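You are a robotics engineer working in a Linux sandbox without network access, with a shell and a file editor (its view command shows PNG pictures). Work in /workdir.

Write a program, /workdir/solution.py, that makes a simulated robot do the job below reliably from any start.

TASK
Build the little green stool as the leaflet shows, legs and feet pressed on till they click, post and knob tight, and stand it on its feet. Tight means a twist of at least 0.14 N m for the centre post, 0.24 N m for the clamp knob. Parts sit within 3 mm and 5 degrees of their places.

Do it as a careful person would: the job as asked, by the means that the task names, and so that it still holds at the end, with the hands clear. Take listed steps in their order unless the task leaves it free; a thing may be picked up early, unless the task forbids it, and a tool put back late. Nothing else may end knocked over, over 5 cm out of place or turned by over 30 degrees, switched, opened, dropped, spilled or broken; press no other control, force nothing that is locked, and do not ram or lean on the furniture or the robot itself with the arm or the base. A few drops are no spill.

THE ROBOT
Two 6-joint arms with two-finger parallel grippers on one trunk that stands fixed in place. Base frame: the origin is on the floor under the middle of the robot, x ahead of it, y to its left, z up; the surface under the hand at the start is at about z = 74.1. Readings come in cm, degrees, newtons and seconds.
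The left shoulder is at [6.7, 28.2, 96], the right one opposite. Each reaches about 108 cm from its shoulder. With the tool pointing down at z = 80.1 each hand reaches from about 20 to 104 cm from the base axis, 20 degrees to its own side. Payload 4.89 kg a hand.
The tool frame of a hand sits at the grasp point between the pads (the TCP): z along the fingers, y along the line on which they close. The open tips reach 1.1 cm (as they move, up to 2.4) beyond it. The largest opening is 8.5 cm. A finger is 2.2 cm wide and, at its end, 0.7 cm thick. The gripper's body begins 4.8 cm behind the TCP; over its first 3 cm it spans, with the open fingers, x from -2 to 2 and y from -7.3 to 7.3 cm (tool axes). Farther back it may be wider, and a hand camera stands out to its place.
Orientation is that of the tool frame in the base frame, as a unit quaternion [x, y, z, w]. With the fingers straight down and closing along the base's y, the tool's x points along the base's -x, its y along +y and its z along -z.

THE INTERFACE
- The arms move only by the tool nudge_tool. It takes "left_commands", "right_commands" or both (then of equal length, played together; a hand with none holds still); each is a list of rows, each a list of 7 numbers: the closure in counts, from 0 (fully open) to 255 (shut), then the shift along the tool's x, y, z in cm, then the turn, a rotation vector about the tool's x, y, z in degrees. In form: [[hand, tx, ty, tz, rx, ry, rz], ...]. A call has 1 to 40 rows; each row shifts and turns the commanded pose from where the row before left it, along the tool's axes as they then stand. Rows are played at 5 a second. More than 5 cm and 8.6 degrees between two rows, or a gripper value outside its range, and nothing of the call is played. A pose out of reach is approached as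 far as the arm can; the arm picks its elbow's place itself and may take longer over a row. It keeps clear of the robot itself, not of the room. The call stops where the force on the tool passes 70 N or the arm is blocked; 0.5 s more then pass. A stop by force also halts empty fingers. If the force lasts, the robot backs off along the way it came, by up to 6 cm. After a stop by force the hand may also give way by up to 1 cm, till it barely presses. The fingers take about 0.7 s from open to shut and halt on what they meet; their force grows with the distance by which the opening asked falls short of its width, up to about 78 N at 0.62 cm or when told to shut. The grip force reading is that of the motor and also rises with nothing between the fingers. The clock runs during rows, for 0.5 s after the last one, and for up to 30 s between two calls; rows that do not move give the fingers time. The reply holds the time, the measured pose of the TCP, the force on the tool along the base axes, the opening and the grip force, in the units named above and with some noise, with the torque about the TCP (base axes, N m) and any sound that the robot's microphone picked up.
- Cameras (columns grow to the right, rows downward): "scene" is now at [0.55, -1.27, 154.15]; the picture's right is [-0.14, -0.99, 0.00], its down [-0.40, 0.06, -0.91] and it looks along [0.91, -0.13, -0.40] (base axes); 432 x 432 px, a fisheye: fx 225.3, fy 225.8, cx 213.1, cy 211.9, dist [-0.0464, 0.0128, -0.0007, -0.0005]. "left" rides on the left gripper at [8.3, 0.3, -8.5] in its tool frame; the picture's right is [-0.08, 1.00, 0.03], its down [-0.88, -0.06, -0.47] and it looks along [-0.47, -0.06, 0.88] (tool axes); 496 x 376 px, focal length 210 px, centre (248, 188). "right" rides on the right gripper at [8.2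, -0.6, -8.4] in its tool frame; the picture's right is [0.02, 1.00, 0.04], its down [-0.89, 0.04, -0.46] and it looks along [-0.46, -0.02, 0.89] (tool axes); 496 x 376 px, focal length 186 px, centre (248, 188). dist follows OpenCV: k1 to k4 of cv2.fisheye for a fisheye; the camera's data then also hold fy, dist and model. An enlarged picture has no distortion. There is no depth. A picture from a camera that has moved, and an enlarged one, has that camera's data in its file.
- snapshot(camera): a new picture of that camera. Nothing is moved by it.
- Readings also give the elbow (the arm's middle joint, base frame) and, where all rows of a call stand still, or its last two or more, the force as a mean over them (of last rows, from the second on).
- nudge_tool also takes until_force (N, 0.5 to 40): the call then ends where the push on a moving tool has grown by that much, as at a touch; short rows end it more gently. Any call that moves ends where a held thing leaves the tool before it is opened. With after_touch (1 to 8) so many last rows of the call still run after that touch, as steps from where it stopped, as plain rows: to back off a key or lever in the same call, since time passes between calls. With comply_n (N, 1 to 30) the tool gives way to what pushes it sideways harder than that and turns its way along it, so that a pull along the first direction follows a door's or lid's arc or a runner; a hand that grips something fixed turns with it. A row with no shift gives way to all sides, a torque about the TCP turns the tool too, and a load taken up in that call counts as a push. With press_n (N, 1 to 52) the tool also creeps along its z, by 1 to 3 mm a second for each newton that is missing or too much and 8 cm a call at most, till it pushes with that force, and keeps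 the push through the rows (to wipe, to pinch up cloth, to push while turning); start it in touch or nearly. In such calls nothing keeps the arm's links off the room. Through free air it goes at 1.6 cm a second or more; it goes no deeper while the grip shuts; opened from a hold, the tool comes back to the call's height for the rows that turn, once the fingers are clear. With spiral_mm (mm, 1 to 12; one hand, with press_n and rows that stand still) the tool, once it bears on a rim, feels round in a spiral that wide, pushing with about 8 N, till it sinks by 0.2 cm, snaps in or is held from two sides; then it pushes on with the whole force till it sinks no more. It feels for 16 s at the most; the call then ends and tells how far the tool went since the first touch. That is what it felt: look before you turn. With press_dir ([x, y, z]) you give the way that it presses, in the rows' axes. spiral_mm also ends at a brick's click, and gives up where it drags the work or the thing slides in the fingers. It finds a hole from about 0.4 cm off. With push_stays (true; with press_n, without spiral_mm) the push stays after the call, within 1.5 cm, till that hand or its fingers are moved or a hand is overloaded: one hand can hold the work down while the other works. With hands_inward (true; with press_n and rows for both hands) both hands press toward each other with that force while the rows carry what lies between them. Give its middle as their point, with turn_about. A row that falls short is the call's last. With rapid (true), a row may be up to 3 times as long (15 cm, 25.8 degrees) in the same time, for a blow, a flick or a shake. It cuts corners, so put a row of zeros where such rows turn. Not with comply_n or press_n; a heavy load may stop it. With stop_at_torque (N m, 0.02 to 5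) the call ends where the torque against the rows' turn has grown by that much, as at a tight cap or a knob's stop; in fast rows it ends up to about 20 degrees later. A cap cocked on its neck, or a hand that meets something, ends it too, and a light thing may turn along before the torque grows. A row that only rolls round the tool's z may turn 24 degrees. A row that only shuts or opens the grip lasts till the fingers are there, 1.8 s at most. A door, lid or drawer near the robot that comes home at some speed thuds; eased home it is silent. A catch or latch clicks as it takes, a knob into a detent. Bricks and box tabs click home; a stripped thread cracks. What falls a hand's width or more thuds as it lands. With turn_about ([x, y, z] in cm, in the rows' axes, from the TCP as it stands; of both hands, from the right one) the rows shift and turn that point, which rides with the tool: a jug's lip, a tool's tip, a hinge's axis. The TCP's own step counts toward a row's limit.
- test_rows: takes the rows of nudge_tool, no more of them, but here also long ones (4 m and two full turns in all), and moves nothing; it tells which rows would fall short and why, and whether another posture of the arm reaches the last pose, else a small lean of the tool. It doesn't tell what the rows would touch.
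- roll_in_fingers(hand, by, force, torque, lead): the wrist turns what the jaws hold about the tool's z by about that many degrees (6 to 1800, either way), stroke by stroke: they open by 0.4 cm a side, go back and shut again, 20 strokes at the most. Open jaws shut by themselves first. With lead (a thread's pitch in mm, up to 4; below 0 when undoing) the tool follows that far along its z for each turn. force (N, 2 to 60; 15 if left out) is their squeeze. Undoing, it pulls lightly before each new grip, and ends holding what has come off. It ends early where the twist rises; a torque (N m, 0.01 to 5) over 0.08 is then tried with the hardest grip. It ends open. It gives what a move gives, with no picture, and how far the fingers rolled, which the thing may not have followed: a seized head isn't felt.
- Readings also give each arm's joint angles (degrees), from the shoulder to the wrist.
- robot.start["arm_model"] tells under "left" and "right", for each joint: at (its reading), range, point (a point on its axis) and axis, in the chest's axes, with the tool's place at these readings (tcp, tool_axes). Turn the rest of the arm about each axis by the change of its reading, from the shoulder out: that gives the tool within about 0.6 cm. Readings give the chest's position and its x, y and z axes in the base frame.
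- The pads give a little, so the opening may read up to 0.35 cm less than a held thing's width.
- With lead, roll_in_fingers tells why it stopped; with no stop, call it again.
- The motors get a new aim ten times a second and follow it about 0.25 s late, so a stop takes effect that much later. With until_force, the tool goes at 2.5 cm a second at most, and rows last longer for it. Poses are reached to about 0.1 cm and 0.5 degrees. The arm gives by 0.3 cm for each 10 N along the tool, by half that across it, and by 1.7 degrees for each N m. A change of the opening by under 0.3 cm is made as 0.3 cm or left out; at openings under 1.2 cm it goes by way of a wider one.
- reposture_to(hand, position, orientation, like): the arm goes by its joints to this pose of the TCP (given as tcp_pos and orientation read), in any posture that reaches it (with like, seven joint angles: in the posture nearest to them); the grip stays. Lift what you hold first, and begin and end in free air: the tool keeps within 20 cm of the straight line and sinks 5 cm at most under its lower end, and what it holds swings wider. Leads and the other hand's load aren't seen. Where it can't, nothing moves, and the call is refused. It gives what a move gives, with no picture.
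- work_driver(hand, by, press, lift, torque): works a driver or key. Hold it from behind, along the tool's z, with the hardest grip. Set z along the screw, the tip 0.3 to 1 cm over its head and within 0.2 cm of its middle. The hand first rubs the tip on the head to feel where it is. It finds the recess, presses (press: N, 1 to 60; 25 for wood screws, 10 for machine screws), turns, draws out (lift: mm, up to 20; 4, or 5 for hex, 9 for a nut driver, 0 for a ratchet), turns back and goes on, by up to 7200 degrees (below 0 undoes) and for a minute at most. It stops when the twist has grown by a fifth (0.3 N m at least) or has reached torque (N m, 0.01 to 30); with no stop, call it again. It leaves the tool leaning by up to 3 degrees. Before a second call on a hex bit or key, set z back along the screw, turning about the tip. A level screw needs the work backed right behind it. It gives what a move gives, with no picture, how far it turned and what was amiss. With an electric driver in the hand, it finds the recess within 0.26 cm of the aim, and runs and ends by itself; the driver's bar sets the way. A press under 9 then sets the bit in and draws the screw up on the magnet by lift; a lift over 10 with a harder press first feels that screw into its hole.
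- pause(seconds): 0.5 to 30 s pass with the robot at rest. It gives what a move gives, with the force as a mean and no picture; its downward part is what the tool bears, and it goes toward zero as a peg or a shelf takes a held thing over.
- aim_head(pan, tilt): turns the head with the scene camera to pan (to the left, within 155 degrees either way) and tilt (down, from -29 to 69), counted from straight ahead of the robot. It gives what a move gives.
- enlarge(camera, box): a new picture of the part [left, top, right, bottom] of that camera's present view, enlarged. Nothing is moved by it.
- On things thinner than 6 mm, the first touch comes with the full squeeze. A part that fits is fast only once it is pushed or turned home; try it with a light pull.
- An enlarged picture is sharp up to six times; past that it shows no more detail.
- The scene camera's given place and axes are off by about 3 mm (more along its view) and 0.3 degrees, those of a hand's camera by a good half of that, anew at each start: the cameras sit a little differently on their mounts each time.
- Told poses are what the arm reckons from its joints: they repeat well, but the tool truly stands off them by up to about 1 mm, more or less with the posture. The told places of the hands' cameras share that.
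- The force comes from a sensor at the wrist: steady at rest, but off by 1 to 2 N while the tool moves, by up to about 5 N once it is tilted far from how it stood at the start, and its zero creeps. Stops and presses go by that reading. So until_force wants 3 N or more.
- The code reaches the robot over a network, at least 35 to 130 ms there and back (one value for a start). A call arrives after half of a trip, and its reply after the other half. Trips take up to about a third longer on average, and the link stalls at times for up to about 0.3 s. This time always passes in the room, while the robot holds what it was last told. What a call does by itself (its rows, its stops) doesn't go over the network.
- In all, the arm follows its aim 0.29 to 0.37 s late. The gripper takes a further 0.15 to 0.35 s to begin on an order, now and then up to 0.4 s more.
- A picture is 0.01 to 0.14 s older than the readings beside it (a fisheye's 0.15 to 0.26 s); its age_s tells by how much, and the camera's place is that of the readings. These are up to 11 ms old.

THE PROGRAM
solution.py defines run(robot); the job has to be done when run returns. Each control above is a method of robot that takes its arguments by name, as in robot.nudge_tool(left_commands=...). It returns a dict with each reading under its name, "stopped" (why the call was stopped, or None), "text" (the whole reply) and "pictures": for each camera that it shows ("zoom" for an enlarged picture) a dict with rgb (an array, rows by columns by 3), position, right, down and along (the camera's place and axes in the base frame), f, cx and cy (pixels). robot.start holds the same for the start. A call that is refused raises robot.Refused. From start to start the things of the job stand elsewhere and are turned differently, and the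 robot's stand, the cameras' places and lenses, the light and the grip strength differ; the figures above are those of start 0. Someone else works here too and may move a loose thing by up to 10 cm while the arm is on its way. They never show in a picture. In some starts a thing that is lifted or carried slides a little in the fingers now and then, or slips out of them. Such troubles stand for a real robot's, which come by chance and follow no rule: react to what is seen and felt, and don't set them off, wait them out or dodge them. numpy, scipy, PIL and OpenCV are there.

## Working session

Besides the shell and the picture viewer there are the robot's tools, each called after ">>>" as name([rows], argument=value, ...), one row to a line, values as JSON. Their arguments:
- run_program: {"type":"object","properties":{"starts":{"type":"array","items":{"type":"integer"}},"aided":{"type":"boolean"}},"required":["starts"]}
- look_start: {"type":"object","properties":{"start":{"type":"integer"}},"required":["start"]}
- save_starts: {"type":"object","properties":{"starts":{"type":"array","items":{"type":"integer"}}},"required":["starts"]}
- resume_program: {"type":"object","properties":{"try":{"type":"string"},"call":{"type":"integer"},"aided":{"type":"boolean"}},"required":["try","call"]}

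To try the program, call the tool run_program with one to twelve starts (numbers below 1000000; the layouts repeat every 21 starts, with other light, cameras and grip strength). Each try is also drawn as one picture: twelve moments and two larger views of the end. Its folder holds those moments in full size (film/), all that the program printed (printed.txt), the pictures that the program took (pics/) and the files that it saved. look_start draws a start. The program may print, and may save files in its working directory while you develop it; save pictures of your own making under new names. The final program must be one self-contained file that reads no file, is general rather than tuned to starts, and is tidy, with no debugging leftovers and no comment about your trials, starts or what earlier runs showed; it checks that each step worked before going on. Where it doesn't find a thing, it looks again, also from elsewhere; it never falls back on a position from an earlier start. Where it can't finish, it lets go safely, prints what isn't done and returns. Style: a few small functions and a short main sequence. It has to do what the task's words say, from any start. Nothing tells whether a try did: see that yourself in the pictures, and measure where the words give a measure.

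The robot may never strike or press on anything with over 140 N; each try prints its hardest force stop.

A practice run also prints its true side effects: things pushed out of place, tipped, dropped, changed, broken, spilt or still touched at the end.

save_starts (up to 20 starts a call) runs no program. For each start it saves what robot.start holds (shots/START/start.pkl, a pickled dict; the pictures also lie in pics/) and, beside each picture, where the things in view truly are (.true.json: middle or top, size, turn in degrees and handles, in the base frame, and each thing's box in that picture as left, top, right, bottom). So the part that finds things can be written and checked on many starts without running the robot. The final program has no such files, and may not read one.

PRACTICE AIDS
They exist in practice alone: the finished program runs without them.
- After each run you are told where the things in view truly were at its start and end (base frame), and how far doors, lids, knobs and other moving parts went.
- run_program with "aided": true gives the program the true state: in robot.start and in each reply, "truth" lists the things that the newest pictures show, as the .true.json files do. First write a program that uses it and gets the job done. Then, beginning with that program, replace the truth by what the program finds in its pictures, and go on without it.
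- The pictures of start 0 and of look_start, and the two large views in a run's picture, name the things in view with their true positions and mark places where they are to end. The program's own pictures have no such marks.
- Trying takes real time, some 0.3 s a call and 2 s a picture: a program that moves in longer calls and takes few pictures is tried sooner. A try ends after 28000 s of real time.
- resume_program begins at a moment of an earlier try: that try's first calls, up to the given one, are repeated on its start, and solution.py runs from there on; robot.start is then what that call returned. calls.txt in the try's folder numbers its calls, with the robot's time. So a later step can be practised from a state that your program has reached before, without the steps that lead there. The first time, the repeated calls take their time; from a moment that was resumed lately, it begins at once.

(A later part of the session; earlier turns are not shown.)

```bash
cd /workdir && cat src/55_stray.py src/60_planning.py
```

```text
class Cloud:
    """The space on and round the seat that shows a kind's colour from all sides, for finding what fell there."""

    STEP = 0.5

    def __init__(self, kind, views, seat, others):
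        self.views, self.model = views, Part(kind, pose(-Z * LENGTH[kind] / 2 * seat.scale), seat.scale)
        self.corner = seat.pose[:3, 3] - (22, 22, 0)
        points, least, seen = self.corner + self.STEP * np.moveaxis(np.indices((88, 88, 50)), 0, -1), 1, 0
        for view, colour in zip(views, Survey(views, self.corner[2], seat.scale).colours):
            pixels, image = view.project(points.reshape(88, -1, 3)), likeness(colour, TINT[kind]) * view.clear
            view.hide([body for part in seat.fittings() for body in part.solids()])
            view.lenient = True
            least = np.minimum(least, 1 - view.sample((1 - image) * view.clear, pixels))
            seen = seen + view.sample(image, pixels)
        self.filled = (least * ramp(seen, 1.5, 2.5)).reshape(points.shape[:3])
        known = Hulls(body for part in [seat] + others for body in part.solids())
        self.filled[self.filled > 0] *= known.clearance(points[self.filled > 0]) > 0.2

    def guesses(self):
        """Scores and poses at which the part's shape fills the cloud best, from a random search."""
        random, model = np.random.default_rng(0), self.model
        spread = np.abs(np.vstack(model.solids())).max(0) + 1.5
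        probes = random.uniform(-spread, spread, (3000, 3))
        depth = Hulls(model.solids()).clearance(probes)
        probes = np.vstack([probes[depth < -0.1][:100], probes[np.abs(depth - 1) < 0.4][:100]])

        def scores(places, turns):
            points = places[:, :, None] + Rotation.from_quat(turns).as_matrix() @ probes.T
            cells = np.moveaxis(points - self.corner[:, None], 1, 0) / self.STEP
            return ndimage.map_coordinates(self.filled, cells, order=1) @ np.repeat([0.01, -0.007], 100)

        cells = np.argwhere(self.filled >= self.filled.max() / 2)
        places, turns = self.corner + self.STEP * random.choice(cells, 20000), unit(random.normal(size=(20000, 4)))
        best = np.argsort(-scores(places, turns))[:40]
        for size in np.geomspace(1.5, 0.1, 14):
            places, turns = (np.repeat(old[best], 50, axis=0) for old in (places, turns))
            jolts = size * random.normal(size=(2000, 7)) * (np.arange(2000)[:, None] % 50 / 50)
            places, turns = places + jolts[:, :3], unit(turns + jolts[:, 3:] / spread.max())
            rated = scores(places, turns)
            best = rated.reshape(40, 50).argmax(1) + 50 * np.arange(40)
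        return [(rated[i], model.carried(pose(places[i], Rotation.from_quat(turns[i]).as_matrix()))) for i in best]

    def find(self):
        """The part, if it is there. A leg has the seat's colour, so its edges have to show well."""
        fitted = [(score, refined(part, self.views)) for score, part in self.guesses() if score > 0.12]
        score, part = max(fitted + [(0, self.model)], key=lambda pair: pair[0] * pair[1].quality ** 2)
        if score * part.quality > (0.3 if part.kind == 'leg' else 0.06):
            return refined(part, self.views, 0.6)
        return None

# ---------------------------------------------------------------- planning

TIPS = 2.26
# For a grip from above: the heights of the fingertips and of the grip's middle on the part.
GRIP = dict(seat=(2.45, 3.2), brace=(0.2, 0.8), post=(4.2, 5.8), leg=(9.8, 12.0), knob=(0.4, 1.2), foot=(0.35, 1.3))
WIDTH = dict(seat=4.05, brace=3.9, post=2.55, leg=3.0, knob=3.35, foot=3.35)
SLACK = 1.8
SLANT = dict(seat=0, brace=25, post=10, leg=25, knob=10, foot=27)


def cheapest(options, surcharge, wanted):
    """Of options (cost, ...), the one whose cost and surcharge add up to the least."""
    best, least = None, np.inf
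    for cost, *option in sorted(options, key=lambda option: option[0]):
        if cost >= least:
            break
        cost += surcharge(*option)
        if cost < least:
            best, least = option, cost
    if best is None:
        raise Failed(f'there is no way to {wanted}')
    return best


class Obstacles(Hulls):
    """Things to keep clear of."""

    def __init__(self, parts):
        super().__init__(body for part in parts for body in part.solids())

    def cost(self, balls):
        margin = (self.clearance(balls[:, :3]) - balls[:, 3]).min()
        return 5 * max(1 - margin, 0) ** 2 if margin > -0.8 else np.inf

    def arm_cost(self, arm, poses, width):
        """What it costs an arm to pass through these poses: nothing where it has room."""
        if not all(arm.reaches(T, 0.3) for T in poses):
            return np.inf
        rolls = np.array([arm.posture(T)[0][3] for T in poses])
        if np.any(np.abs(np.diff(rolls)) > 120):
            return np.inf
        return np.abs(rolls).max() / 600 + self.cost(np.vstack([arm.balls(T, width) for T in poses]))


def ring_grasps(brace):
    """Ways to take the brace across one of its upper rings, however it is tilted."""
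    found = []
    for socket, skew, way in itertools.product(SOCKETS, (0, 35, -35), (Y, -Y)):
        ring, across = brace.point([*socket, 0.7]), brace.pose[:3, :3] @ turn(Z, heading(socket) + skew) @ way
        down = np.cross(across, np.cross(across, Z))
        if ring[2] > brace.middle[2] - 1.5:
            found.append((1 + abs(skew) / 30 + angle(down, -Z) / 20, pose(ring, frame(down, np.cross(across, down))),
                          np.clip(ring[2] - brace.middle[2], 0.5, 1.3)))
    return found


def straight_grasps(part):
    """Ways to take a part from straight above: cost, the grip's middle, how far the tips may go past it."""
    kind = part.kind
    if not part.upright and kind != 'brace':
        down = np.cross(part.axis, np.cross(part.axis, Z))
        shares = (0.3, 0.17, 0.4, 0.5, 0.7, 0.87) if kind in ('leg', 'post') else (0.6,)
        return [(3 * abs(share - 0.3) + 0.2 * (way > 0),
                 pose(part.point(share * LENGTH[kind] * Z), frame(down, way * part.axis)), WIDTH[kind] / 2 - 0.25)
                for share in shares for way in (-1, 1)]
    part, (tips, middle) = part if part.axis[2] > 0 else part.reversed(), GRIP[kind]
    spots = [(0, (0, 0), yaw) for yaw in range(0, 360, 180 if kind == 'brace' else 20) if part.upright]
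    if kind == 'seat':
        spots = [(1, at[:2], yaw) for at in part.vacant('leg') for yaw in heading(at) + np.arange(-45, 315, 45)]
    found = [(cost, pose(part.point([*spot, middle]), part.pose[:3, :3] @ turn(Z, yaw) @ DOWN), middle - tips)
             for cost, spot, yaw in spots]
    stack = [fitting for fitting in part.fittings() if fitting.kind in ('post', 'brace', 'knob')]
    found += straight_grasps(stack[-1]) if stack and stack[-1].kind != 'brace' else []
    return found + (ring_grasps(part) if kind == 'brace' else [])


def grasps(part):
    """Ways to close on a part, straight, slanted, skewed or from one side: cost, the tool's pose, the opening."""
    found, straight, rod = [], straight_grasps(part), part.kind in ('leg', 'post') and not part.upright
    variants = [(0, 0), (0, 0.55), (0, -0.55)] + rod * [(0, 1.2), (0, -1.2), (22, 0), (-22, 0), (42, 0), (-42, 0)]
    for pitch, lean, (skew, aside) in itertools.product((0, 9, -9, 20, -20, 32, -32, 44, -44),
                                                        (0, 8, -8, 16, -16) if rod else (0,), variants):
        R = turn(Z, skew) @ turn(Y, pitch) @ turn(X, lean)
        width = WIDTH[part.kind] + SLACK + abs(skew) / 14
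        dip = np.abs(R[2, :2]) @ (1.1, width / 2 + 0.7)
        found += [(cost + abs(pitch) / 15 + abs(lean) / 8 + abs(skew) / 7 + 2.5 * aside ** 2,
                   middle @ pose(axes=R) @ pose([0, aside, (depth - dip) / R[2, 2] - TIPS]), width)
                  for cost, middle, depth in straight if depth - dip > (0.35 if rod else 0.15)]
    return found


def gripped(part, T):
    """The part in the tool's frame, once the pads have brought it to their middle."""
    held = part.carried(inverse(T))
    if part.kind in ('seat', 'brace'):
        return held if held.axis[2] < 0 else held.reversed()
    along, axis = (1.5 * Z - held.pose[:3, 3]) @ held.axis, unit(held.axis * (1, 0, 1))
    return held.at(pose((held.pose[:3, 3] + along * held.axis) * (1, 0, 1) - along * axis, frame(axis, Y)))


def fitting_poses(held, place):
    """Poses of the tool that bring what it holds to a place on the seat."""
    return [place @ pose(axes=turn(Z, yaw)) @ inverse(held.pose)
            for yaw in range(0, 360, 180 if held.kind == 'brace' else 15)]


def can_fit(arm, held, places):
    spare = 1 + 0.85 * angle(held.axis, -Z) * (held.kind in ('post', 'knob'))
    centred = held.kind != 'brace' or np.hypot(*held.middle[:2]) < 2
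    return centred and angle(held.axis, -Z) < SLANT[held.kind] and any(
        arm.reaches(moved(T, 5 * Z), spare) for place in places for T in fitting_poses(held, place))


def second_grasps(held):
    """Poses, in this tool's frame, in which the other hand can take the part over.

    It takes a part held crosswise by its upper end, and a part held by its lower end crosswise.
    """
    slant, width, options = angle(held.axis, -Z), WIDTH[held.kind], []
    if 57 < slant < 125 and held.kind != 'brace':
        tips, middle = GRIP[held.kind]
        options = [backed(pose(held.point(middle * Z), frame(-held.axis, Y) @ turn(Y, pitch)), end - middle + TIPS)
                   for pitch in (0, 18, -18) for end in np.linspace(tips, LENGTH[held.kind], 6)[:3]]
    elif slant > 150:
        options = [backed(pose(held.point(share * LENGTH[held.kind] * Z), frame(np.cross(held.axis, Y), held.axis)), 1.2)
                   for share in (0.5, 0.65)]
    own = hand_balls(np.eye(4), 2.0 if held.kind in ('leg', 'post') else width)

    def room(other):
        return (np.linalg.norm(own[:, None, :3] - other[:, :3], axis=2) - own[:, 3:] - other[:, 3]).min()

    return [T for T in options if room(hand_balls(T, width + SLACK)) > 0.25]


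def choose_grasp(arms, parts, things, places):
    """One of the parts, and an arm, a pose and an opening to take it with, so that it is soon ready to be fitted."""
    obstacles = {part: Obstacles([thing for thing in things if thing is not part] + part.fittings()) for part in parts}

    def surcharge(part, arm, T, width):
        cost = obstacles[part].arm_cost(arm, [moved(T, 0.9 * Z), backed(T, 4), backed(T, 7.5)], width)
        if cost == np.inf or not places:
            return cost
        closing = [hand_balls(moved(T, 0.9 * Z), opening) for opening in np.arange(WIDTH[part.kind], width, 0.5)]
        cost = max(cost, obstacles[part].cost(np.vstack(closing)))
        held = gripped(part, T)
        if can_fit(arm, held, places):
            return cost
        swung = held.carried(moved(T, Z)).point(np.outer((0, 0.5, 1), Z) * LENGTH[part.kind])
        cost += obstacles[part].cost(np.insert(swung, 3, 0.5, axis=1))
        seconds = second_grasps(held)
        if any(can_fit(arm.other, gripped(held, second), places) for second in seconds):
            return cost + 0.7 + 3 / len(seconds)
        return cost + 6 + angle(held.axis, -Z) / 6 * (part.kind not in ('leg', 'post'))

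    present = {arm: arm.pose for arm in arms}
    options = [(cost + np.hypot(*(T[:2, 3] - arm.base[:2])) / 50 + min(np.abs(T - present[arm])[:3, :3].max(), 0.3),
                part, arm, T, width) for part in parts for cost, T, width in grasps(part) for arm in arms]
    return cheapest(options, surcharge, f'take a {parts[0].kind}')


class Landing(Obstacles):
    """The bare part of the table, as a place to set things down on."""

    SPOTS = GRID[::3, ::3]

    def __init__(self, parts):
        super().__init__(parts)
        table = next(part for part in parts if part.kind == 'table')
        top = footprint(table.bodies())
        bare = top * (1 - footprint([body for part in parts if part is not table for body in part.solids()]))
        self.free, self.inland = (CELL * ndimage.distance_transform_edt(area)[::3, ::3] for area in (bare, top))
        self.height = table.middle[2]

    def distance(self, point):
        return np.linalg.norm(self.SPOTS - point[:2], axis=2)

    def put(self, part, spot):
        rise = self.height - np.vstack(part.solids())[:, 2].min()
        return part.carried(pose([*(spot - part.centre[:2]), rise]))

    def places(self, part, toll):
        """Good spots for the part as it is turned, each with its cost; toll is a map of further costs."""
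        shape = footprint(part.solids(), part.centre[:2] - 18, (109, 109))
        room = cv2.erode(self.free, np.uint8(shape[::3, ::3]))
        cost = toll + 6 * ramp(room, 6, 0) ** 2 + 0.1 * np.maximum(22 - self.inland, 0) + 1e3 * (room < 1.2)
        chosen = (cost == ndimage.minimum_filter(cost, 3)) | ~(np.indices(cost.shape) % 4).any(0)
        return [(cost[i, j], self.SPOTS[i, j]) for i, j in np.argwhere((cost < 1e3) & chosen)]


def choose_spot(arm, held, start, others):
    """The pose of the tool that sets its load down, as near to upright as can be, in good reach of both arms."""
    landing, options, (left, right) = Landing(others), [], arm.rig.arms
    lying = 52 < angle(held.axis, -Z) < 142 and held.kind != 'brace'
    up = unit(held.axis * held.axis[2] - Z) if lying else -held.axis * np.sign(held.axis[2])
    for askew, yaw in itertools.product((0, 0.5, 1.2) if up[2] > -0.9 else (0,), range(0, 360, 10)):
        axes = turn(Z, yaw) @ frame(up - askew * Z, X).T
        part = landing.put(held.carried(pose(axes=axes)), (0, 0))
        sockets = SOCKETS @ part.pose[:3, :2].T if held.kind == 'seat' else [0]
        toll = sum(weight * np.maximum(landing.distance(shoulder) - 84, 0)
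                   for weight, shoulder in [(0.25, left.base)] + [(0.4, right.base - socket) for socket in sockets])
        toll += landing.distance(held.carried(start).centre) / 50 + angle(axes[:, 0], start[:3, 0]) / 150
        options += [(cost + 12 * askew, moved(part.pose @ inverse(held.pose), [*spot, 0]))
                    for cost, spot in landing.places(part, toll)]
    return cheapest(options, lambda T: landing.arm_cost(arm, [moved(T, Z), moved(T, 5 * Z)], WIDTH[held.kind] + SLACK),
                    f'set the {held.kind} down')[0]


def choose_meeting(giver, second, seat, others):
    """The giver's pose for a hand-over beside the seat, with both hands leaning inward alike."""
    landing, leaflet = Landing(others), Obstacles([part for part in others if part.kind == 'leaflet'])
    own = frame(Z + second[:3, 2], Z - second[:3, 2])
    middle = pose(axes=frame(-Z, -giver.side * Y) @ own.T) @ pose(-second[:3, 3] / 2)
    away = landing.distance(seat.middle)
    cost = (3 * ramp(away, 23, 12) + 3 * ramp(landing.inland, 22, 6) + 0.5 * ramp(landing.free, 5, 0)
            + (away + landing.distance(giver.pose[:3, 3]) + np.abs(landing.SPOTS[..., 1])) / 80)
    options = [(cost[i, j], moved(middle, [*landing.SPOTS[i, j], landing.height])) for i, j in np.argwhere(cost < 5)]

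    def surcharge(T):
        return sum(leaflet.arm_cost(arm, [moved(grasp, 9 * Z), backed(moved(grasp, 26 * Z), 9)], 5)
                   for arm, grasp in ((giver, T), (giver.other, giver.other.unwound(T @ second))))

    return cheapest(options[::5], surcharge, 'bring the hands together')[0]


def rolling(stool, side):
    """The stool in six stages as it rolls onto its feet, about the two that are not on this side."""
    pivot, axis = stool.point(15.45 * Z - side * (10.05, 7.55, 0)), np.cross(Z, stool.axis)
    return [stool.carried(pose(pivot, turn(axis, a)) @ pose(-pivot)) for a in np.linspace(0, angle(stool.axis, -Z), 6)]


def guiding(rolled, grip):
    """The tool's poses along a roll. From the fourth stage on the stool tips by itself, and the hand turns no more."""
    poses = [stage.pose @ grip for stage in rolled]
    return poses[:4] + [pose(T[:3, 3], poses[3][:3, :3]) for T in poses[4:]]


def stool_grips(stool, side):
    """Poses on the stool in which a hand takes it from this side: by a leg while it is upside down, else by the rim."""
    if stool.upright:
        return [backed(pose(np.array([*socket, 5.9]) * stool.scale, frame(-side - 0.577 * Z, Z)), 1.1)
                for socket in SOCKETS if socket @ side[:2] > 0]
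    return [pose((side * (11.4, 8.9, 0) + 1.1 * Z) * stool.scale, turn(Z, slant) @ frame(-side, way * np.cross(side, Z)))
            for slant in (0, 25, -25) for way in (1, -1)]


def choose_quarter_turn(arms, stool, others):
    """How to lay the stool on its side, or to get it from there onto its feet.

    Returns an arm, its grip, and the stages through which it carries the stool and then rolls it.
    """
    landing, options, up, shares = Landing(others), [], stool.pose[2, :3], np.linspace(0, 1, 13)
    sides, tilt = ((Y, -Y), 0.096) if stool.upright else ([np.round(up)], 0.47)

    def course(turning, rolled, shift, lift):
        return ([stage.carried(pose(share * shift + lift * Z)) for share, stage in zip(shares, turning)],
                [stage.carried(pose(shift)) for stage in rolled])

    def surcharge(arm, grip, *plan):
        carried, rolled = course(*plan)
        poses = [stage.pose @ grip for stage in [stool, *carried]] + guiding(rolled, grip)
        cost = landing.arm_cost(arm, [backed(poses[-1], 5), *poses[::-1], backed(poses[0], 5)], 5)
        return cost if cost == np.inf else cost + landing.cost(
            np.insert(np.vstack([body[::5] for stage in carried for body in stage.solids()]), 3, 0.8, axis=1))

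    for side, yaw in itertools.product(sides, range(-150, 151, 30)):
        axis, size = np.cross(side - tilt * Z, up), angle(side - tilt * Z, up)
        axes = [turn(Z, share * yaw) @ stool.pose[:3, :3] @ turn(axis, share * size) for share in shares]
        turning = [landing.put(stool.at(pose(axes=R)), stool.centre[:2]) for R in axes]
        rolled = turning[-1:] if stool.upright else rolling(turning[-1], side)
        holds = list(itertools.product(arms, stool_grips(stool, side), (2, 5)))
        remote = np.minimum(*(landing.distance(arm.base + 7 * rolled[-1].axis) for arm in arms))
        toll = landing.distance(stool.centre) / 15 + 3 * ramp(remote, 80, 95) * stool.upright
        options += [(cost + abs(yaw) / 100 + lift / 2 + angle(grip[:3, 2], -side) / 50, arm, grip, turning, rolled,
                     np.append(spot - rolled[-1].centre[:2], 0), lift)
                    for cost, spot in landing.places(rolled[-1], toll) if cost < 10 for arm, grip, lift in holds]
    arm, grip, *plan = cheapest(options, surcharge, 'turn the stool over')
    return arm, grip, *course(*plan)
```

```bash
cd /workdir && cat src/70_bench.py
```

```text
# ---------------------------------------------------------------- the bench

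VANTAGES = (82, 24, 108), (70, 34, 112), (88, 17, 112)
ROUGH = (2, 2, 1, 0, 0, 5)


class Bench:
    """What is known of the table and the things on it, and the looks that keep it up to date."""

    def __init__(self, rig):
        rig.call('aim_head', pan=0, tilt=42)
        self.rig, self.arms, self.vantages = rig, rig.arms, itertools.cycle(VANTAGES)
        self.scene, self.eyes = Camera(rig, 'scene'), {arm: Camera(rig, arm.name, arm) for arm in rig.arms}
        self.centre, self.table = np.array([82.0, -7.0, 75.0]), 74.1
        self.seat, self.fixed, self.loose, self.snags = Part('seat', pose(self.centre), 1.0), [], [], []
        self.calibrated, self.tight, self.stray = False, set(), None

    @property
    def others(self):
        return self.fixed + self.loose

    @property
    def things(self):
        return self.others + [self.seat] * all(load.kind != 'seat' for load in self.loads)

    @property
    def loads(self):
        return [arm.held.carried(arm.pose) for arm in self.arms if arm.held]

    def headroom(self, arm, goal):
        """The height at which a hand and its load pass over all that is on the way."""
        way, top, hang = arm.way(goal), self.table + (4 if self.fixed else 17), 0
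        course = np.array([T[:2, 3] for T in way])
        for body in (body for part in self.things if part.kind != 'leaflet' for body in part.solids()):
            if np.linalg.norm(body[:, None, :2] - course, axis=2).min() < 22:
                top = max(top, body[:, 2].max())
        for T in way:
            lows = [hand_balls(T, arm.width) @ (0, 0, 1, -1)]
            lows += [body[:, 2] for body in arm.held.carried(T).solids()] if arm.held else []
            hang = max(hang, T[2, 3] - np.concatenate(lows).min())
        return top + hang + 2

    def travel(self, goals):
        goals = {arm: goal for arm, goal in goals.items() if np.abs(arm.pose - goal).max() > 0.2}
        if goals:
            self.rig.travel(goals, max(self.headroom(arm, goal) for arm, goal in goals.items()))

    def go(self, arm, goal):
        """Takes one hand to a pose, with the other out of its way."""
        if apart(arm.pose, goal) < 3 and np.abs(arm.pose - goal)[:3, :3].max() < 0.25:
            return arm.move(goal)
        self.travel({arm.other: arm.other.rest})
        self.travel({arm: goal})

    def park(self):
        self.travel({arm: arm.rest for arm in self.arms})

    def overview(self, vantage):
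        """Views of the whole table, from the head and from both hands."""
        (x, y, z), middle = vantage, self.centre[1]
        lookouts = {arm: arm.drawn_in(pose([x, middle + y * arm.side, z], frame(0.45 * arm.side * Y - Z, arm.side * Y)))
                    for arm in self.arms}
        self.travel({arm: lookouts[arm] if arm.held else arm.rest for arm in self.arms})
        views = [self.scene.look(self.loads, [80, middle + 27 * arm.side, self.table], 33) for arm in self.arms]
        for arm in self.arms:
            arm.width = arm.width if arm.held else OPEN
        self.travel(lookouts)
        return views + [eye.look(self.loads) for eye in self.eyes.values()]

    def circle(self, point, *window):
        """Views of a point from all round."""
        views = []
        for arm, yaws in zip(self.arms, ((70, -70), (-110, 0, 110))):
            for yaw in yaws:
                self.go(arm, arm.drawn_in(pose(point, turn(Z, yaw)) @ pose([-6, 0, 20 if yaw else 26], DOWN)))
                views.append(self.eyes[arm].look((), *window))
        return views

    def feel_table(self):
        """The table's height, from a touch on one of the seat's sockets."""
        obstacles = Obstacles(self.others)
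        poses = [pose(self.seat.point([*socket, 3.6]) + TIPS * Z, turn(Z, yaw) @ DOWN)
                 for socket in SOCKETS for yaw in range(0, 360, 30)]
        arm, T = cheapest([(np.linalg.norm(T[:3, 3] - arm.base) / 20, arm, T) for T in poses for arm in self.arms],
                          lambda arm, T: obstacles.arm_cost(arm, [T, backed(T, 3)], 3), 'touch the seat')
        arm.width = 3.0
        self.go(arm, backed(T, 2.5))
        if not arm.feel(backed(T, -1.2), 5, 0.2):
            raise Failed('the seat was not felt where it was seen')
        height = self.table + arm.pose[2, 3] - T[2, 3] - 0.1
        arm.move(backed(T, 4))
        return height

    def calibrate(self):
        """Finds the seat, and by it the parts' size, the table's height and the cameras' errors."""
        views = self.overview(next(self.vantages))
        guesses = Survey(views, self.table, 1.0).guesses('seat')
        if not guesses:
            raise Failed('the seat is not to be seen')
        seat = fit(guesses[0][1], views, ROUGH, 1.5, calibrate=True)
        views += self.circle(seat.middle)
        seat = fit(seat, views, ROUGH, calibrate=True)
        if seat.quality < 0.5:
            raise Failed('the views of the seat do not agree')
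        self.seat, self.centre, self.table = seat, self.centre if self.fixed else seat.middle, seat.pose[2, 3]
        self.survey(VANTAGES[0])
        self.table = seat.pose[2, 3] = self.feel_table()
        self.seat = fit(seat, views, ON_TABLE, 0.6, calibrate=True)
        self.survey(VANTAGES[0])
        self.calibrated = True

    def survey(self, vantage=None):
        """Finds everything on the table anew."""
        search = Survey(self.overview(vantage or next(self.vantages)), self.table, self.seat.scale)
        self.seat = search.find_seat(self.seat)
        if not self.calibrated:
            with search.without([self.seat]):
                self.fixed = search.surroundings(self.centre)
        self.loose = search.find_loose(self.seat, self.fixed, [load.kind for load in self.loads])

    def take_stock(self):
        """Finds everything anew. A part that is due, but not plainly seen on the table, is sought on the seat."""
        self.survey()
        seat, kind = self.seat, self.seat.due
        plain = [part for part in self.loose
                 if part.kind == kind and part.quality > 0.22 and np.hypot(*(part.middle - seat.middle)[:2]) > 14]
        if kind and not self.loads and len(plain) < len(seat.vacant(kind)):
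            views = self.circle(seat.centre, seat.point(5 * Z), 20)
            self.park()
            views.append(self.scene.look((), seat.point(5 * Z), 22))
            self.stray = Cloud(kind, views, seat, self.fixed + plain).find()
            if self.stray:
                self.loose = [part for part in self.loose if gap(part, self.stray) > 1.9] + [self.stray]

    def find(self, kind):
        """The loose parts of a kind, or only the stray one. They are looked for from several places if need be."""
        for _ in VANTAGES:
            parts = [part for part in self.things if part.kind == kind]
            if parts:
                return [self.stray] if self.stray in parts else parts
            self.survey()
        raise Failed(f'no {kind} is to be seen')

    def close_up(self, camera, part):
        """An enlarged view of a part, in which the other things of its colour are hidden."""
        radius = 2.3 + np.linalg.norm(np.vstack(part.bodies()) - part.centre, axis=1).max()
        others = self.others if part.kind == 'seat' else self.things + self.seat.fittings()
        alike = [other for other in others if other is not part and TINT.get(other.kind) is TINT[part.kind]]
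        return camera.look(alike, part.centre, radius)

    def inspect(self, arm, part, grasp):
        """Two close looks at a part, on the way to taking it."""
        views, aside = [], backed(grasp, 14) @ pose(6 * Y * np.sign((arm.base - grasp[:3, 3]) @ grasp[:3, 1]))
        aside = arm.drawn_in(moved(aside, max(self.headroom(arm, aside) - aside[2, 3], 0) * Z))
        for T in (aside, backed(grasp, 7.5)):
            self.go(arm, T)
            views.append(self.close_up(self.eyes[arm], part))
        seen = refined(part, views, 1.3)
        if fit(seen, views[1:], np.full(6, 0.02), 0.2).quality < 0.3:
            raise Failed(f'the {part.kind} is no longer where it was seen')
        self.seat, *self.loose = (seen if known is part else known for known in [self.seat] + self.loose)
        return seen

    def review_load(self, arm, helpers=()):
        """Looks at how the load lies in the fingers."""
        load = arm.held.carried(arm.pose)
        views = [self.close_up(camera, load) for camera in (self.eyes[arm], self.scene, *helpers)]
        tilt = 0.3 if load.kind in ('foot', 'knob') else 1
        doubt = np.array((0.2, 0.2, 0.2, 2, 2, 2) if load.kind == 'brace' else (0.02, 0.12, 0.15, tilt, 0.1, 0))
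        near, far = fit(load, views, doubt, 0.8), fit(load, views, 7 * doubt, 2.2)
        seen = far if far.quality > near.quality + 0.06 else near
        if seen.quality > 0.32:
            arm.held = seen.carried(inverse(arm.pose))

    def seat_views(self, arm):
        return [self.eyes[arm].look(self.loads), self.scene.look(self.loads, self.seat.centre, 18)]

    def review_seat(self, arm):
        """Looks at where the seat is now, past a hand and its load."""
        seat = refined(self.seat, self.seat_views(arm), 1.5)
        if seat.quality < 0.3:
            raise Failed('the seat is no longer where it was seen')
        self.seat = seat
```

```bash
cd /workdir && cat src/80_steps.py src/90_debug.py
```

```text
# ---------------------------------------------------------------- handling

def close_on(arm, part):
    """Shuts the fingers, lightly on a rubber foot, and checks that they have the part. Returns it as it is held."""
    held, width = gripped(part, arm.pose), WIDTH[part.kind] * part.scale
    if part.kind == 'foot':
        for squeeze in (-0.2, 0.3, 0.3, 0.62, 0.62):
            if squeeze < 0.5 or arm.reading('gripper_force') < 6:
                arm.grip(width - squeeze)
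    opening = arm.grip(arm.width if part.kind == 'foot' else 0)
    if arm.empty or not 0.55 * width < opening < width + 0.27:
        raise Failed(f'the {arm.name} hand missed the {part.kind}')
    return held


def reach_round(bench, arm, part, T):
    """Brings the open fingers down round a part, nudging it to their middle if they stop short.

    What still stops them is noted as a snag.
    """
    arm.move(backed(T, 5.5 if part.upright and LENGTH[part.kind] > 5 else 3.7))
    if arm.feel(T, 5, 0.4) and 0.6 < apart(arm.pose, T) < 2.6:
        arm.rise(0.2)
        for width in (WIDTH[part.kind] + 0.3, arm.width):
            arm.grip(width)
        arm.feel(T, 9)
    if apart(arm.pose, T) > 0.8:
        tips = [(0, side * (arm.width / 2 + 0.35), tip_reach(arm.width)) for side in (-1, 1)]
        bench.snags += [Part('snag', pose(tip), 1.0) for tip in placed(arm.pose, tips)]
        raise Failed(f'the fingers met something beside the {part.kind}')


def pick(bench, kind, places=()):
    """Lifts a part of this kind off the table, and returns the arm that holds it."""
    part, arm, T, width = choose_grasp(bench.arms, bench.find(kind), bench.things + bench.snags, places)
    if part is not bench.stray:
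        arm.width = max(width, 6.5)
        part = bench.inspect(arm, part, T)
        part, arm, T, width = choose_grasp(bench.arms, [part], bench.things + bench.snags, places)
    arm.width = width
    bench.go(arm, backed(T, 7.5))
    reach_round(bench, arm, part, T)
    arm.held = close_on(arm, part)
    bench.loose, bench.snags = [other for other in bench.loose if other is not part], []
    for at in bench.seat.vacant(kind) if places else ():
        if apart(part.pose, bench.seat.place(at)) < 1.5 and holds_fast(bench, arm):
            bench.seat.fitted += ((kind, at),)
            arm.release()
            raise Failed(f'the {kind} was taken for loose, but it is fast in its place')
    arm.move(arm.drawn_in(moved(arm.pose, 4 * Z)), step=1.2)
    return arm


def set_down(bench, arm):
    """Lowers the load onto a free spot till the table bears it, lets go and draws back."""
    T = choose_spot(arm, arm.held, arm.pose, bench.things)
    bench.go(arm, moved(T, 2.5 * Z))
    arm.feel(moved(T, -0.8 * Z), 4 + 3 * (arm.held.kind == 'seat'), 0.2)
    part = arm.held.carried(arm.pose)
    if part.kind == 'seat':
        bench.seat = settled(part, bench.table)
    else:
        bench.loose.append(part)
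    arm.release()
    arm.move(backed(arm.pose, 5))


def bring_near(bench):
    """Moves the seat nearer, if it is too far to be worked on from above and there is a better spot."""
    def remoteness(seat):
        return max(np.hypot(*(seat.point(at) - bench.rig.right.base)[:2]) for at in seat.vacant('foot'))

    def gain():
        with contextlib.suppress(Failed):
            seat, arm, T, _ = choose_grasp(bench.arms, [bench.seat], bench.things, ())
            goal = choose_spot(arm, gripped(seat, T), T, bench.others)
            return remoteness(seat) - remoteness(seat.carried(goal @ inverse(T)))
        return 0

    if remoteness(bench.seat) > 86 and gain() > 2.5:
        set_down(bench, pick(bench, 'seat'))


def hand_over(bench, giver, places):
    """Passes the load to the other hand, which takes it from another side."""
    taker = giver.other

    def second_grasp():
        options = [(0.1 * rank + 3 * (not can_fit(taker, gripped(giver.held, T), places)), T)
                   for rank, T in enumerate(second_grasps(giver.held))]
        return cheapest(options, lambda T: 0, f'hand the {giver.held.kind} over')[0]

    T = choose_meeting(giver, second_grasp(), bench.seat, bench.others)
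    bench.go(giver, moved(T, (bench.headroom(giver, T) - T[2, 3]) * Z))
    taker.width = WIDTH[giver.held.kind] + SLACK
    bench.rig.travel({taker: backed(taker.unwound(giver.pose @ second_grasp()), 9)})
    bench.review_load(giver, [bench.eyes[taker]])
    T = taker.unwound(giver.pose @ second_grasp())
    taker.move(backed(T, 5.5))
    if taker.feel(T, 8, 0.5):
        raise Failed('the hands did not meet as planned')
    taker.held = close_on(taker, giver.held.carried(giver.pose))
    giver.release()
    giver.move(backed(giver.pose, 6))
    return taker


def fetch(bench, kind):
    """Gets a part of this kind into a hand, held so that it can be fitted."""
    places = [bench.seat.place(at) for at in bench.seat.vacant(kind)]
    arm = next((arm for arm in bench.arms if arm.held), None) or pick(bench, kind, places)
    for _ in range(5):
        bench.review_load(arm)
        if can_fit(arm, arm.held, places):
            return arm
        if second_grasps(arm.held):
            arm = hand_over(bench, arm, places)
        else:
            set_down(bench, arm)
            arm = pick(bench, kind, places)
    raise Failed(f'no good hold on the {kind} was found')


# ---------------------------------------------------------------- fitting

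# How far above its place a part first meets what it goes onto, and the twist that makes it tight (N m).
LEAD = dict(post=1.25, leg=3.2, brace=6.25, knob=1.0, foot=1.45)
TIGHT = dict(post=0.14, knob=0.24)
STROKE = 320


def line_up(bench, arm, at):
    """Holds the load just over its place, after a look at both. Returns the tool's pose with the load home."""
    kind, obstacles = arm.held.kind, Obstacles(bench.things)
    hover = (LEAD[kind] + 1.5) * Z

    def in_view(T):
        across = T[:2, 0]
        return abs(across @ unit(T[:2, 3])) + across @ (T[:3, 3] - bench.seat.middle)[:2] / 20

    def wound_up(T):
        return abs(arm.posture(T)[0][3] - arm.side * STROKE / 2) / 30

    def surcharge(T):
        return obstacles.arm_cost(arm, [moved(T, Z), moved(T, hover)], WIDTH[kind] + SLACK)

    def best(cost):
        options = [(cost(T), T) for T in fitting_poses(arm.held, bench.seat.place(at))]
        return cheapest(options, surcharge, f'fit the {kind}')[0]

    bench.go(arm, moved(best(in_view), hover))
    bench.review_load(arm)
    if kind in TIGHT:
        bench.go(arm, moved(best(wound_up), hover))
    bench.review_seat(arm)
    home = best(lambda T: angle(T[:3, 0], arm.pose[:3, 0]))
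    arm.move(moved(home, (LEAD[kind] + 0.7) * Z))
    arm.tare()
    return home


def enter(arm, home):
    """Lowers the load, feels round for the way in if it stops on a rim, and tells whether it went in."""
    rim = home[2, 3] + LEAD[arm.held.kind] - min(1.2, 0.4 * LEAD[arm.held.kind])
    arm.feel(moved(home, -0.3 * Z), 5, 0.25)
    if arm.pose[2, 3] > rim:
        arm.press(12, spiral_mm=6)
    return arm.pose[2, 3] < rim


def holds_fast(bench, arm):
    """Lifts the load a little, and tells whether the seat comes along."""
    arm.ease()
    low = arm.pose
    arm.move(moved(low, 1.2 * Z), step=0.5)
    seen = fit(bench.seat.carried(pose(0.5 * Z)), bench.seat_views(arm), (0.5, 0.5, 1, 2, 2, 5), 1.3)
    arm.move(low, step=0.5)
    if seen.quality < 0.42:
        arm.release()
        raise Failed('the seat has shifted')
    return (seen.pose @ inverse(bench.seat.pose) @ low - low)[2, 3] > 0.45


def stroke(arm, held, force):
    """Turns a part clockwise as far as the wrist goes, and tells whether its twist stopped that."""
    count = int(np.clip((arm.side * arm.posture(arm.pose)[0][3] + STROKE / 2) / 8, 1, 40))
    return arm.press(force, [arm.row(spin=-8 * held.axis)] * count, turn_about=held.middle.tolist(),
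                     stop_at_torque=0.8 * TIGHT[held.kind])


def screw_on(bench, arm, home):
    """Sets the load on its stud and turns it once round. Tells whether the thread has caught."""
    if arm.held.kind == 'knob':
        arm.feel(home, 4, 0.2)
    elif not enter(arm, home):
        return False
    stroke(arm, arm.held, 10)
    return holds_fast(bench, arm)


def comes_tight(arm, kind):
    """Twists on by degrees, pushing ever harder, and tells whether the twist gets well past the one asked."""
    twist = 0.0
    for force in np.linspace(10, 24, 18):
        if twist < 1.8 * TIGHT[kind]:
            arm.press(force, [arm.row(), arm.row(spin=1.3 * Z)] + [arm.row()] * 3)
            twist = max(twist, arm.strain[1])
    return twist > 1.25 * TIGHT[kind]


def tighten(bench, kind):
    """Screws a part down, stroke by stroke, till it is tight. The push keeps the seat from turning along."""
    part = Part(kind, bench.seat.place(STEPS[kind][0]), bench.seat.scale)
    T = pose(part.point(GRIP[kind][0] * Z) + (TIPS + 0.2) * Z, DOWN)
    arm = min(bench.arms, key=lambda arm: apart(arm.pose, T) + 100 * (not arm.reaches(T, 1)))
    arm.width = WIDTH[kind] + SLACK
    T = arm.rolls(T, arm.side * STROKE / 2)[-1]
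    bench.go(arm, backed(T, 5))
    if arm.feel(T, 5, 0.5):
        raise Failed(f'the fingers did not get round the {kind}')
    if arm.grip() < 1.5:
        bench.seat.fitted = bench.seat.fitted[:-1]
        raise Failed(f'the {kind} is not in its place')
    for _ in range(12):
        arm.tare()
        tight = stroke(arm, close_on(arm, part), 16) and comes_tight(arm, kind)
        arm.ease()
        arm.release()
        if tight:
            bench.tight.add(kind)
            return arm.move(backed(arm.pose, 5))
        arm.move(*arm.rolls(pose(T[:3, 3], frame(-Z, arm.pose[:3, 0])), arm.side * STROKE / 2))
    raise Failed(f'the {kind} does not come tight')


def push_top(arm, part):
    """Pushes on a part's top with the shut fingertips, and a little harder if it does not click."""
    clicks = arm.rig.clicks
    edge = [-np.clip(8 * arm.pose[2, 0], -1, 1), 0, tip_reach(0)]
    top = moved(arm.pose, part.point(LENGTH[part.kind] * Z) - placed(arm.pose, edge))
    arm.move(moved(top, 1.5 * Z))
    arm.grip()
    if arm.feel(moved(top, -0.5 * Z)):
        arm.press(52)
        if arm.rig.clicks == clicks:
            arm.rise(-0.45)
        arm.ease()
    arm.move(moved(top, 1.5 * Z))


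def press_on(bench, arm, home):
    """Presses the load on till it clicks: a leg in the fingers, a foot or a stubborn leg by its top."""
    clicks, part = arm.rig.clicks, arm.held.carried(home)
    if not enter(arm, home):
        return False
    for force in (30, 52):
        if part.kind == 'leg' and arm.rig.clicks == clicks:
            arm.press(force)
    if arm.rig.clicks == clicks:
        arm.ease()
        arm.release()
        push_top(arm, part)
    if arm.rig.clicks > clicks:
        return True
    arm.grip(WIDTH[part.kind] + SLACK)
    arm.feel(home)
    arm.held = close_on(arm, part)
    return holds_fast(bench, arm)


def lay_on(_, arm, home):
    """Lowers the brace over the legs, and tells whether it is down on the post."""
    return enter(arm, home) and arm.pose[2, 3] < home[2, 3] + 0.7


FASTEN = dict(post=screw_on, leg=press_on, brace=lay_on, knob=screw_on, foot=press_on)


def mount(bench, kind):
    """Fetches one part and fits it, at the vacant place that the other arm would reach worst."""
    if not bench.loads and bench.stray not in bench.loose:
        bring_near(bench)
    arm = fetch(bench, kind)
    at = max((at for at in bench.seat.vacant(kind) if can_fit(arm, arm.held, [bench.seat.place(at)])),
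             key=lambda at: np.linalg.norm(bench.seat.point(at) - arm.other.base))
    for _ in range(3):
        done = FASTEN[kind](bench, arm, line_up(bench, arm, at))
        bench.seat.fitted += ((kind, at),) * bool(done)
        arm.ease()
        if done and arm.held:
            arm.release()
        arm.move(moved(arm.pose, (4 if done else 1.5) * Z))
        if done:
            return
    if kind in ('foot', 'knob'):  # Their two ends look alike: one that won't go on is upside down.
        arm.held = arm.held.reversed()
    raise Failed(f'the {kind} did not go on')


def quarter_turn(bench):
    """Lays the stool on its side, or rolls it from there onto its feet and lets it down on an open finger."""
    arm, grip, carried, rolled = choose_quarter_turn(bench.arms, bench.seat, bench.others)
    arm.width, width, poses = 4.8, WIDTH['leg'] if bench.seat.upright else 2.4, guiding(rolled, grip)
    bench.go(arm, backed(bench.seat.pose @ grip, 5))
    bench.review_seat(arm)
    if arm.feel(bench.seat.pose @ grip, 6, 0.5) or abs(arm.grip() - width) > 0.5:
        raise Failed(f'the {arm.name} hand missed the stool')
    arm.held = bench.seat.at(inverse(grip))
    arm.move(*(stage.pose @ grip for stage in carried), step=1.0)
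    arm.feel(moved(poses[0], -0.8 * Z), 7, 0.2)
    for start, goal in zip(poses, poses[1:4]):
        arm.press(6, arm.rows([goal], 0.7, start))
    arm.release()
    bench.seat = rolled[-1]
    arm.move(*poses[4:], backed(poses[-1], 5), step=0.8)
    bench.survey(VANTAGES[0])


# ---------------------------------------------------------------- the job

def free_hands(bench, keep_parts=False):
    """Opens the empty hands and draws them back, and sets down what the others hold."""
    for arm in bench.arms:
        if not arm.held and arm.pose[2, 3] < bench.table + 32:
            arm.release()
            arm.move(arm.drawn_in(backed(arm.pose, 6)))
    for arm in bench.arms:
        if arm.held and (arm.held.kind == 'seat' or not keep_parts):
            set_down(bench, arm)


def remaining(bench):
    """What is still to be done, in the leaflet's order: a name, a step and its arguments."""
    steps = [] if bench.calibrated else [('find the parts', Bench.calibrate)]
    for kind in STEPS:
        steps += [(f'fit a {kind}', mount, kind)] * len(bench.seat.vacant(kind))
        if kind in TIGHT and kind not in bench.tight:
            steps.append((f'tighten the {kind}', tighten, kind))
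    return steps + ([] if bench.seat.axis[2] < -0.9 else [('stand the stool on its feet', quarter_turn)])


def run(robot):
    bench, mishaps = Bench(Rig(robot)), 0
    for _ in range(50):
        if not remaining(bench) or mishaps > 8:
            break
        try:
            if mishaps:
                free_hands(bench, keep_parts=mishaps != 4)
                if bench.calibrated:
                    bench.take_stock()
            for _, step, *arguments in remaining(bench)[:1]:
                step(bench, *arguments)
            mishaps = 0
        except Failed as mishap:
            print(f'Mishap: {mishap}.')
            mishaps += 1
    for step in (free_hands, Bench.park):
        with contextlib.suppress(Failed):
            step(bench)
    undone = ', '.join(name for name, *_ in remaining(bench))
    print(f'Not done: {undone}.' if undone else 'The stool is built and stands on its feet.')

import time as _time
_LOG = open('log.txt', 'w')
np.set_printoptions(precision=2, suppress=True, linewidth=220)
def log(*a): print(*a, file=_LOG, flush=True)
_call = Rig.call
_T0 = _time.time()
def _logged(s, name, **k):
    s.n = getattr(s, 'n', 0) + 1
    try:r = _call(s, name, **k)
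    except Failed:
        log('  #%d'%s.n,'FAILED',*[s.state[h+x] for h in('left','right') for x in('_tcp_pos','_opening','_gripper_force')]);raise
    extra = [l for l in r['text'].split('\n') if l and not l.startswith(('t:', 'left_', 'right_', 'left joints', 'right joints', 'chest', 'head pan'))]
    if name in ('snapshot', 'enlarge'):
        log('  #%d' % s.n, name, k['camera'])
    else:
        hs = [h for h in ('left', 'right') if h + '_commands' in k or k.get('hand') == h]
        log('  #%d' % s.n, 't%.0f' % r.get('t', 0), {a: b for a, b in k.items() if 'commands' not in a and a != 'press_dir'} or '',
            *[f"{h[0].upper()}{len(k.get(h+'_commands',[]))} {r[h+'_tcp_pos']} F{r[h+'_contact_force']} Mz{r[h+'_moment'][2]} op{r[h+'_opening']}/{r[h+'_gripper_force']:.0f} q7={r[h+'_joint angles'][6]:.0f}" for h in hs],
            *[e[:160].split('; the commanded')[0] for e in extra])
    return r
Rig.call = _logged
_NAMES={'leg':'stool leg','post':'centre post','knob':'clamp knob','foot':'rubber foot','brace':'cross brace','seat':'stool seat'}
_TH={}
_l2=Rig.call
def _keep(s,name,**k):
    r=_l2(s,name,**k)
    if name in('snapshot','enlarge'):
        th=r.get('truth') or [];th=th['things'] if isinstance(th,dict) else th
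        _TH.setdefault('l',[]).extend(th)
    else:_TH['l']=[]
    return r
Rig.call=_keep
def _err(p):
    m=p.middle+p.axis*1.15*p.scale*(p.kind=='post');ts=[t for t in _TH.get('l',[]) if t['name']==_NAMES.get(p.kind)]
    s=f'{p.kind} {p.middle} ax{p.axis} q{p.quality:.2f}'
    if ts:
        t=min(ts,key=lambda t:np.linalg.norm(m-t['centre']));s+=f" ERR{m-t['centre']} tilt{angle(p.axis,Z):.0f}/{t['tilt']}"
        if p.kind in('seat','brace'):s+=f" yaw{(heading(p.pose[:3,0])-t['yaw']+90)%180-90:.1f}"
    return s
def _wrap(owner,name,after=None):
    f=owner[name] if isinstance(owner,dict) else getattr(owner,name)
    def w(*a,**k):
        if not after:log('==',name,*[x for x in a if isinstance(x,str)],'real %.0f'%(_time.time()-_T0))
        r=f(*a,**k)
        if after:after(r,*a)
        return r
    if isinstance(owner,dict):owner[name]=w
    else:setattr(owner,name,w)
_G=globals();_LF=[None]
for _n in 'mount pick set_down hand_over line_up quarter_turn free_hands tighten push_top'.split():_wrap(_G,_n)
def _draw(r,p,views,*a):_LF[0]=(r,views)
_wrap(_G,'fit',_draw)
def _save(b,tag,parts,views):
    ims=[]
    for v in views:
        im=np.clip(v.rgb[:,:,::-1]*1.2,0,255).astype('u1').copy()
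        cv2.drawContours(im,cv2.findContours((v.clear<.5).astype('u1'),cv2.RETR_LIST,1)[0],-1,(255,255,0),1)
        for p in parts:
            for u in v.project(v.outline(p.bodies(),v.clear)[0]):cv2.circle(im,tuple(np.int32(u*8+4)),6,(255,0,255),-1,shift=3)
        ims.append(cv2.resize(im,(im.shape[1]*376//im.shape[0],376)))
    cv2.imwrite(f'v{b.rig.n:04d}_{tag}.jpg',np.hstack(ims))
def _rl(r,b,arm,*a):
    log('LOAD',_err(_LF[0][0]),'held',arm.held.pose[:3,3],arm.held.axis);_save(b,'load',[_LF[0][0]],_LF[0][1])
_wrap(Bench,'review_load',_rl)
def _rs(r,b,*a):log('SEAT',_err(b.seat));_save(b,'seat',[b.seat],_LF[0][1])
_wrap(Bench,'review_seat',_rs)
def _in(r,b,*a):log('SEEN',_err(r),'q2 %.2f'%_LF[0][0].quality);_save(b,'seen',[r],_LF[0][1])
_wrap(Bench,'inspect',_in)
def _sv(r,b,*a):
    log('SURVEY table %.2f scale %.3f'%(b.table,b.seat.scale),*['\n     '+_err(p) for p in [b.seat]+b.loose]);_save(b,'survey',b.fixed,_LF[0][1])
_wrap(Bench,'survey',_sv)
_B=[]
def _cl(r,c):
    b=_B[0];log('STRAY',r and _err(r));_save(b,'stray',[r] if r else [],c.views)
_wrap(Cloud,'find',_cl)
_ci=Cloud.__init__
def _cin(c,kind,views,seat,others):
    _pk.dump(dict(views=[(v.told,v.focal,v.centre,v.rgb.astype('f2'),v.clear.astype('u1'),v.camera.error) for v in views],seat=_pp(seat),fixed=list(map(_pp,others)),loose=[],table=seat.pose[2,3],truth=_TH['l']),open('lost%04d.pkl'%_B[0].rig.n,'wb'));_ci(c,kind,views,seat,others)
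Cloud.__init__=_cin
_wrap(_G,'choose_grasp',lambda r,*a:log('GRASP',r[1].name,r[0].kind,r[2][:3,3],r[2][:3,2],'w%.1f'%r[3],'held',gripped(r[0],r[2]).pose[:3,3]))
_wrap(_G,'line_up',lambda r,*a:log('HOME',r[:3,3]))
_print=print
def print(*a,**k):
    _print(*a,**k)
    if not k:log('PRINT',*a)
_wrap(_G,'holds_fast',lambda r,b,*a:(log('FAST',r,_err(_LF[0][0])),_save(b,'fast',[_LF[0][0]],_LF[0][1])))
import pickle as _pk,base64 as _b64
_rem=remaining
def _pp(p):return (p.kind,p.pose,p.scale,p.fitted)
def remaining(b):
    if not b.loads:_pk.dump(dict(seat=_pp(b.seat),fixed=list(map(_pp,b.fixed)),loose=list(map(_pp,b.loose)),tight=b.tight,table=b.table,centre=b.centre,calibrated=b.calibrated,err=[c.error for c in(b.scene,*b.eyes.values())],w=[a.width for a in b.arms]),open('state%04d.pkl'%b.rig.n,'wb'))
    return _rem(b)
_RESUME=None
def _init(r,b,*a):
    _B.append(b)
    if _RESUME:
        d=_pk.loads(_b64.b64decode(_RESUME))
        for c,e in zip((b.scene,*b.eyes.values()),d.pop('err')):c.error=e
        for arm,w in zip(b.arms,d.pop('w')):arm.width=w
        vars(b).update(d);b.seat=Part(*b.seat);b.fixed=[Part(*p) for p in b.fixed];b.loose=[Part(*p) for p in b.loose]
_wrap(Bench,'__init__',_init)
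```

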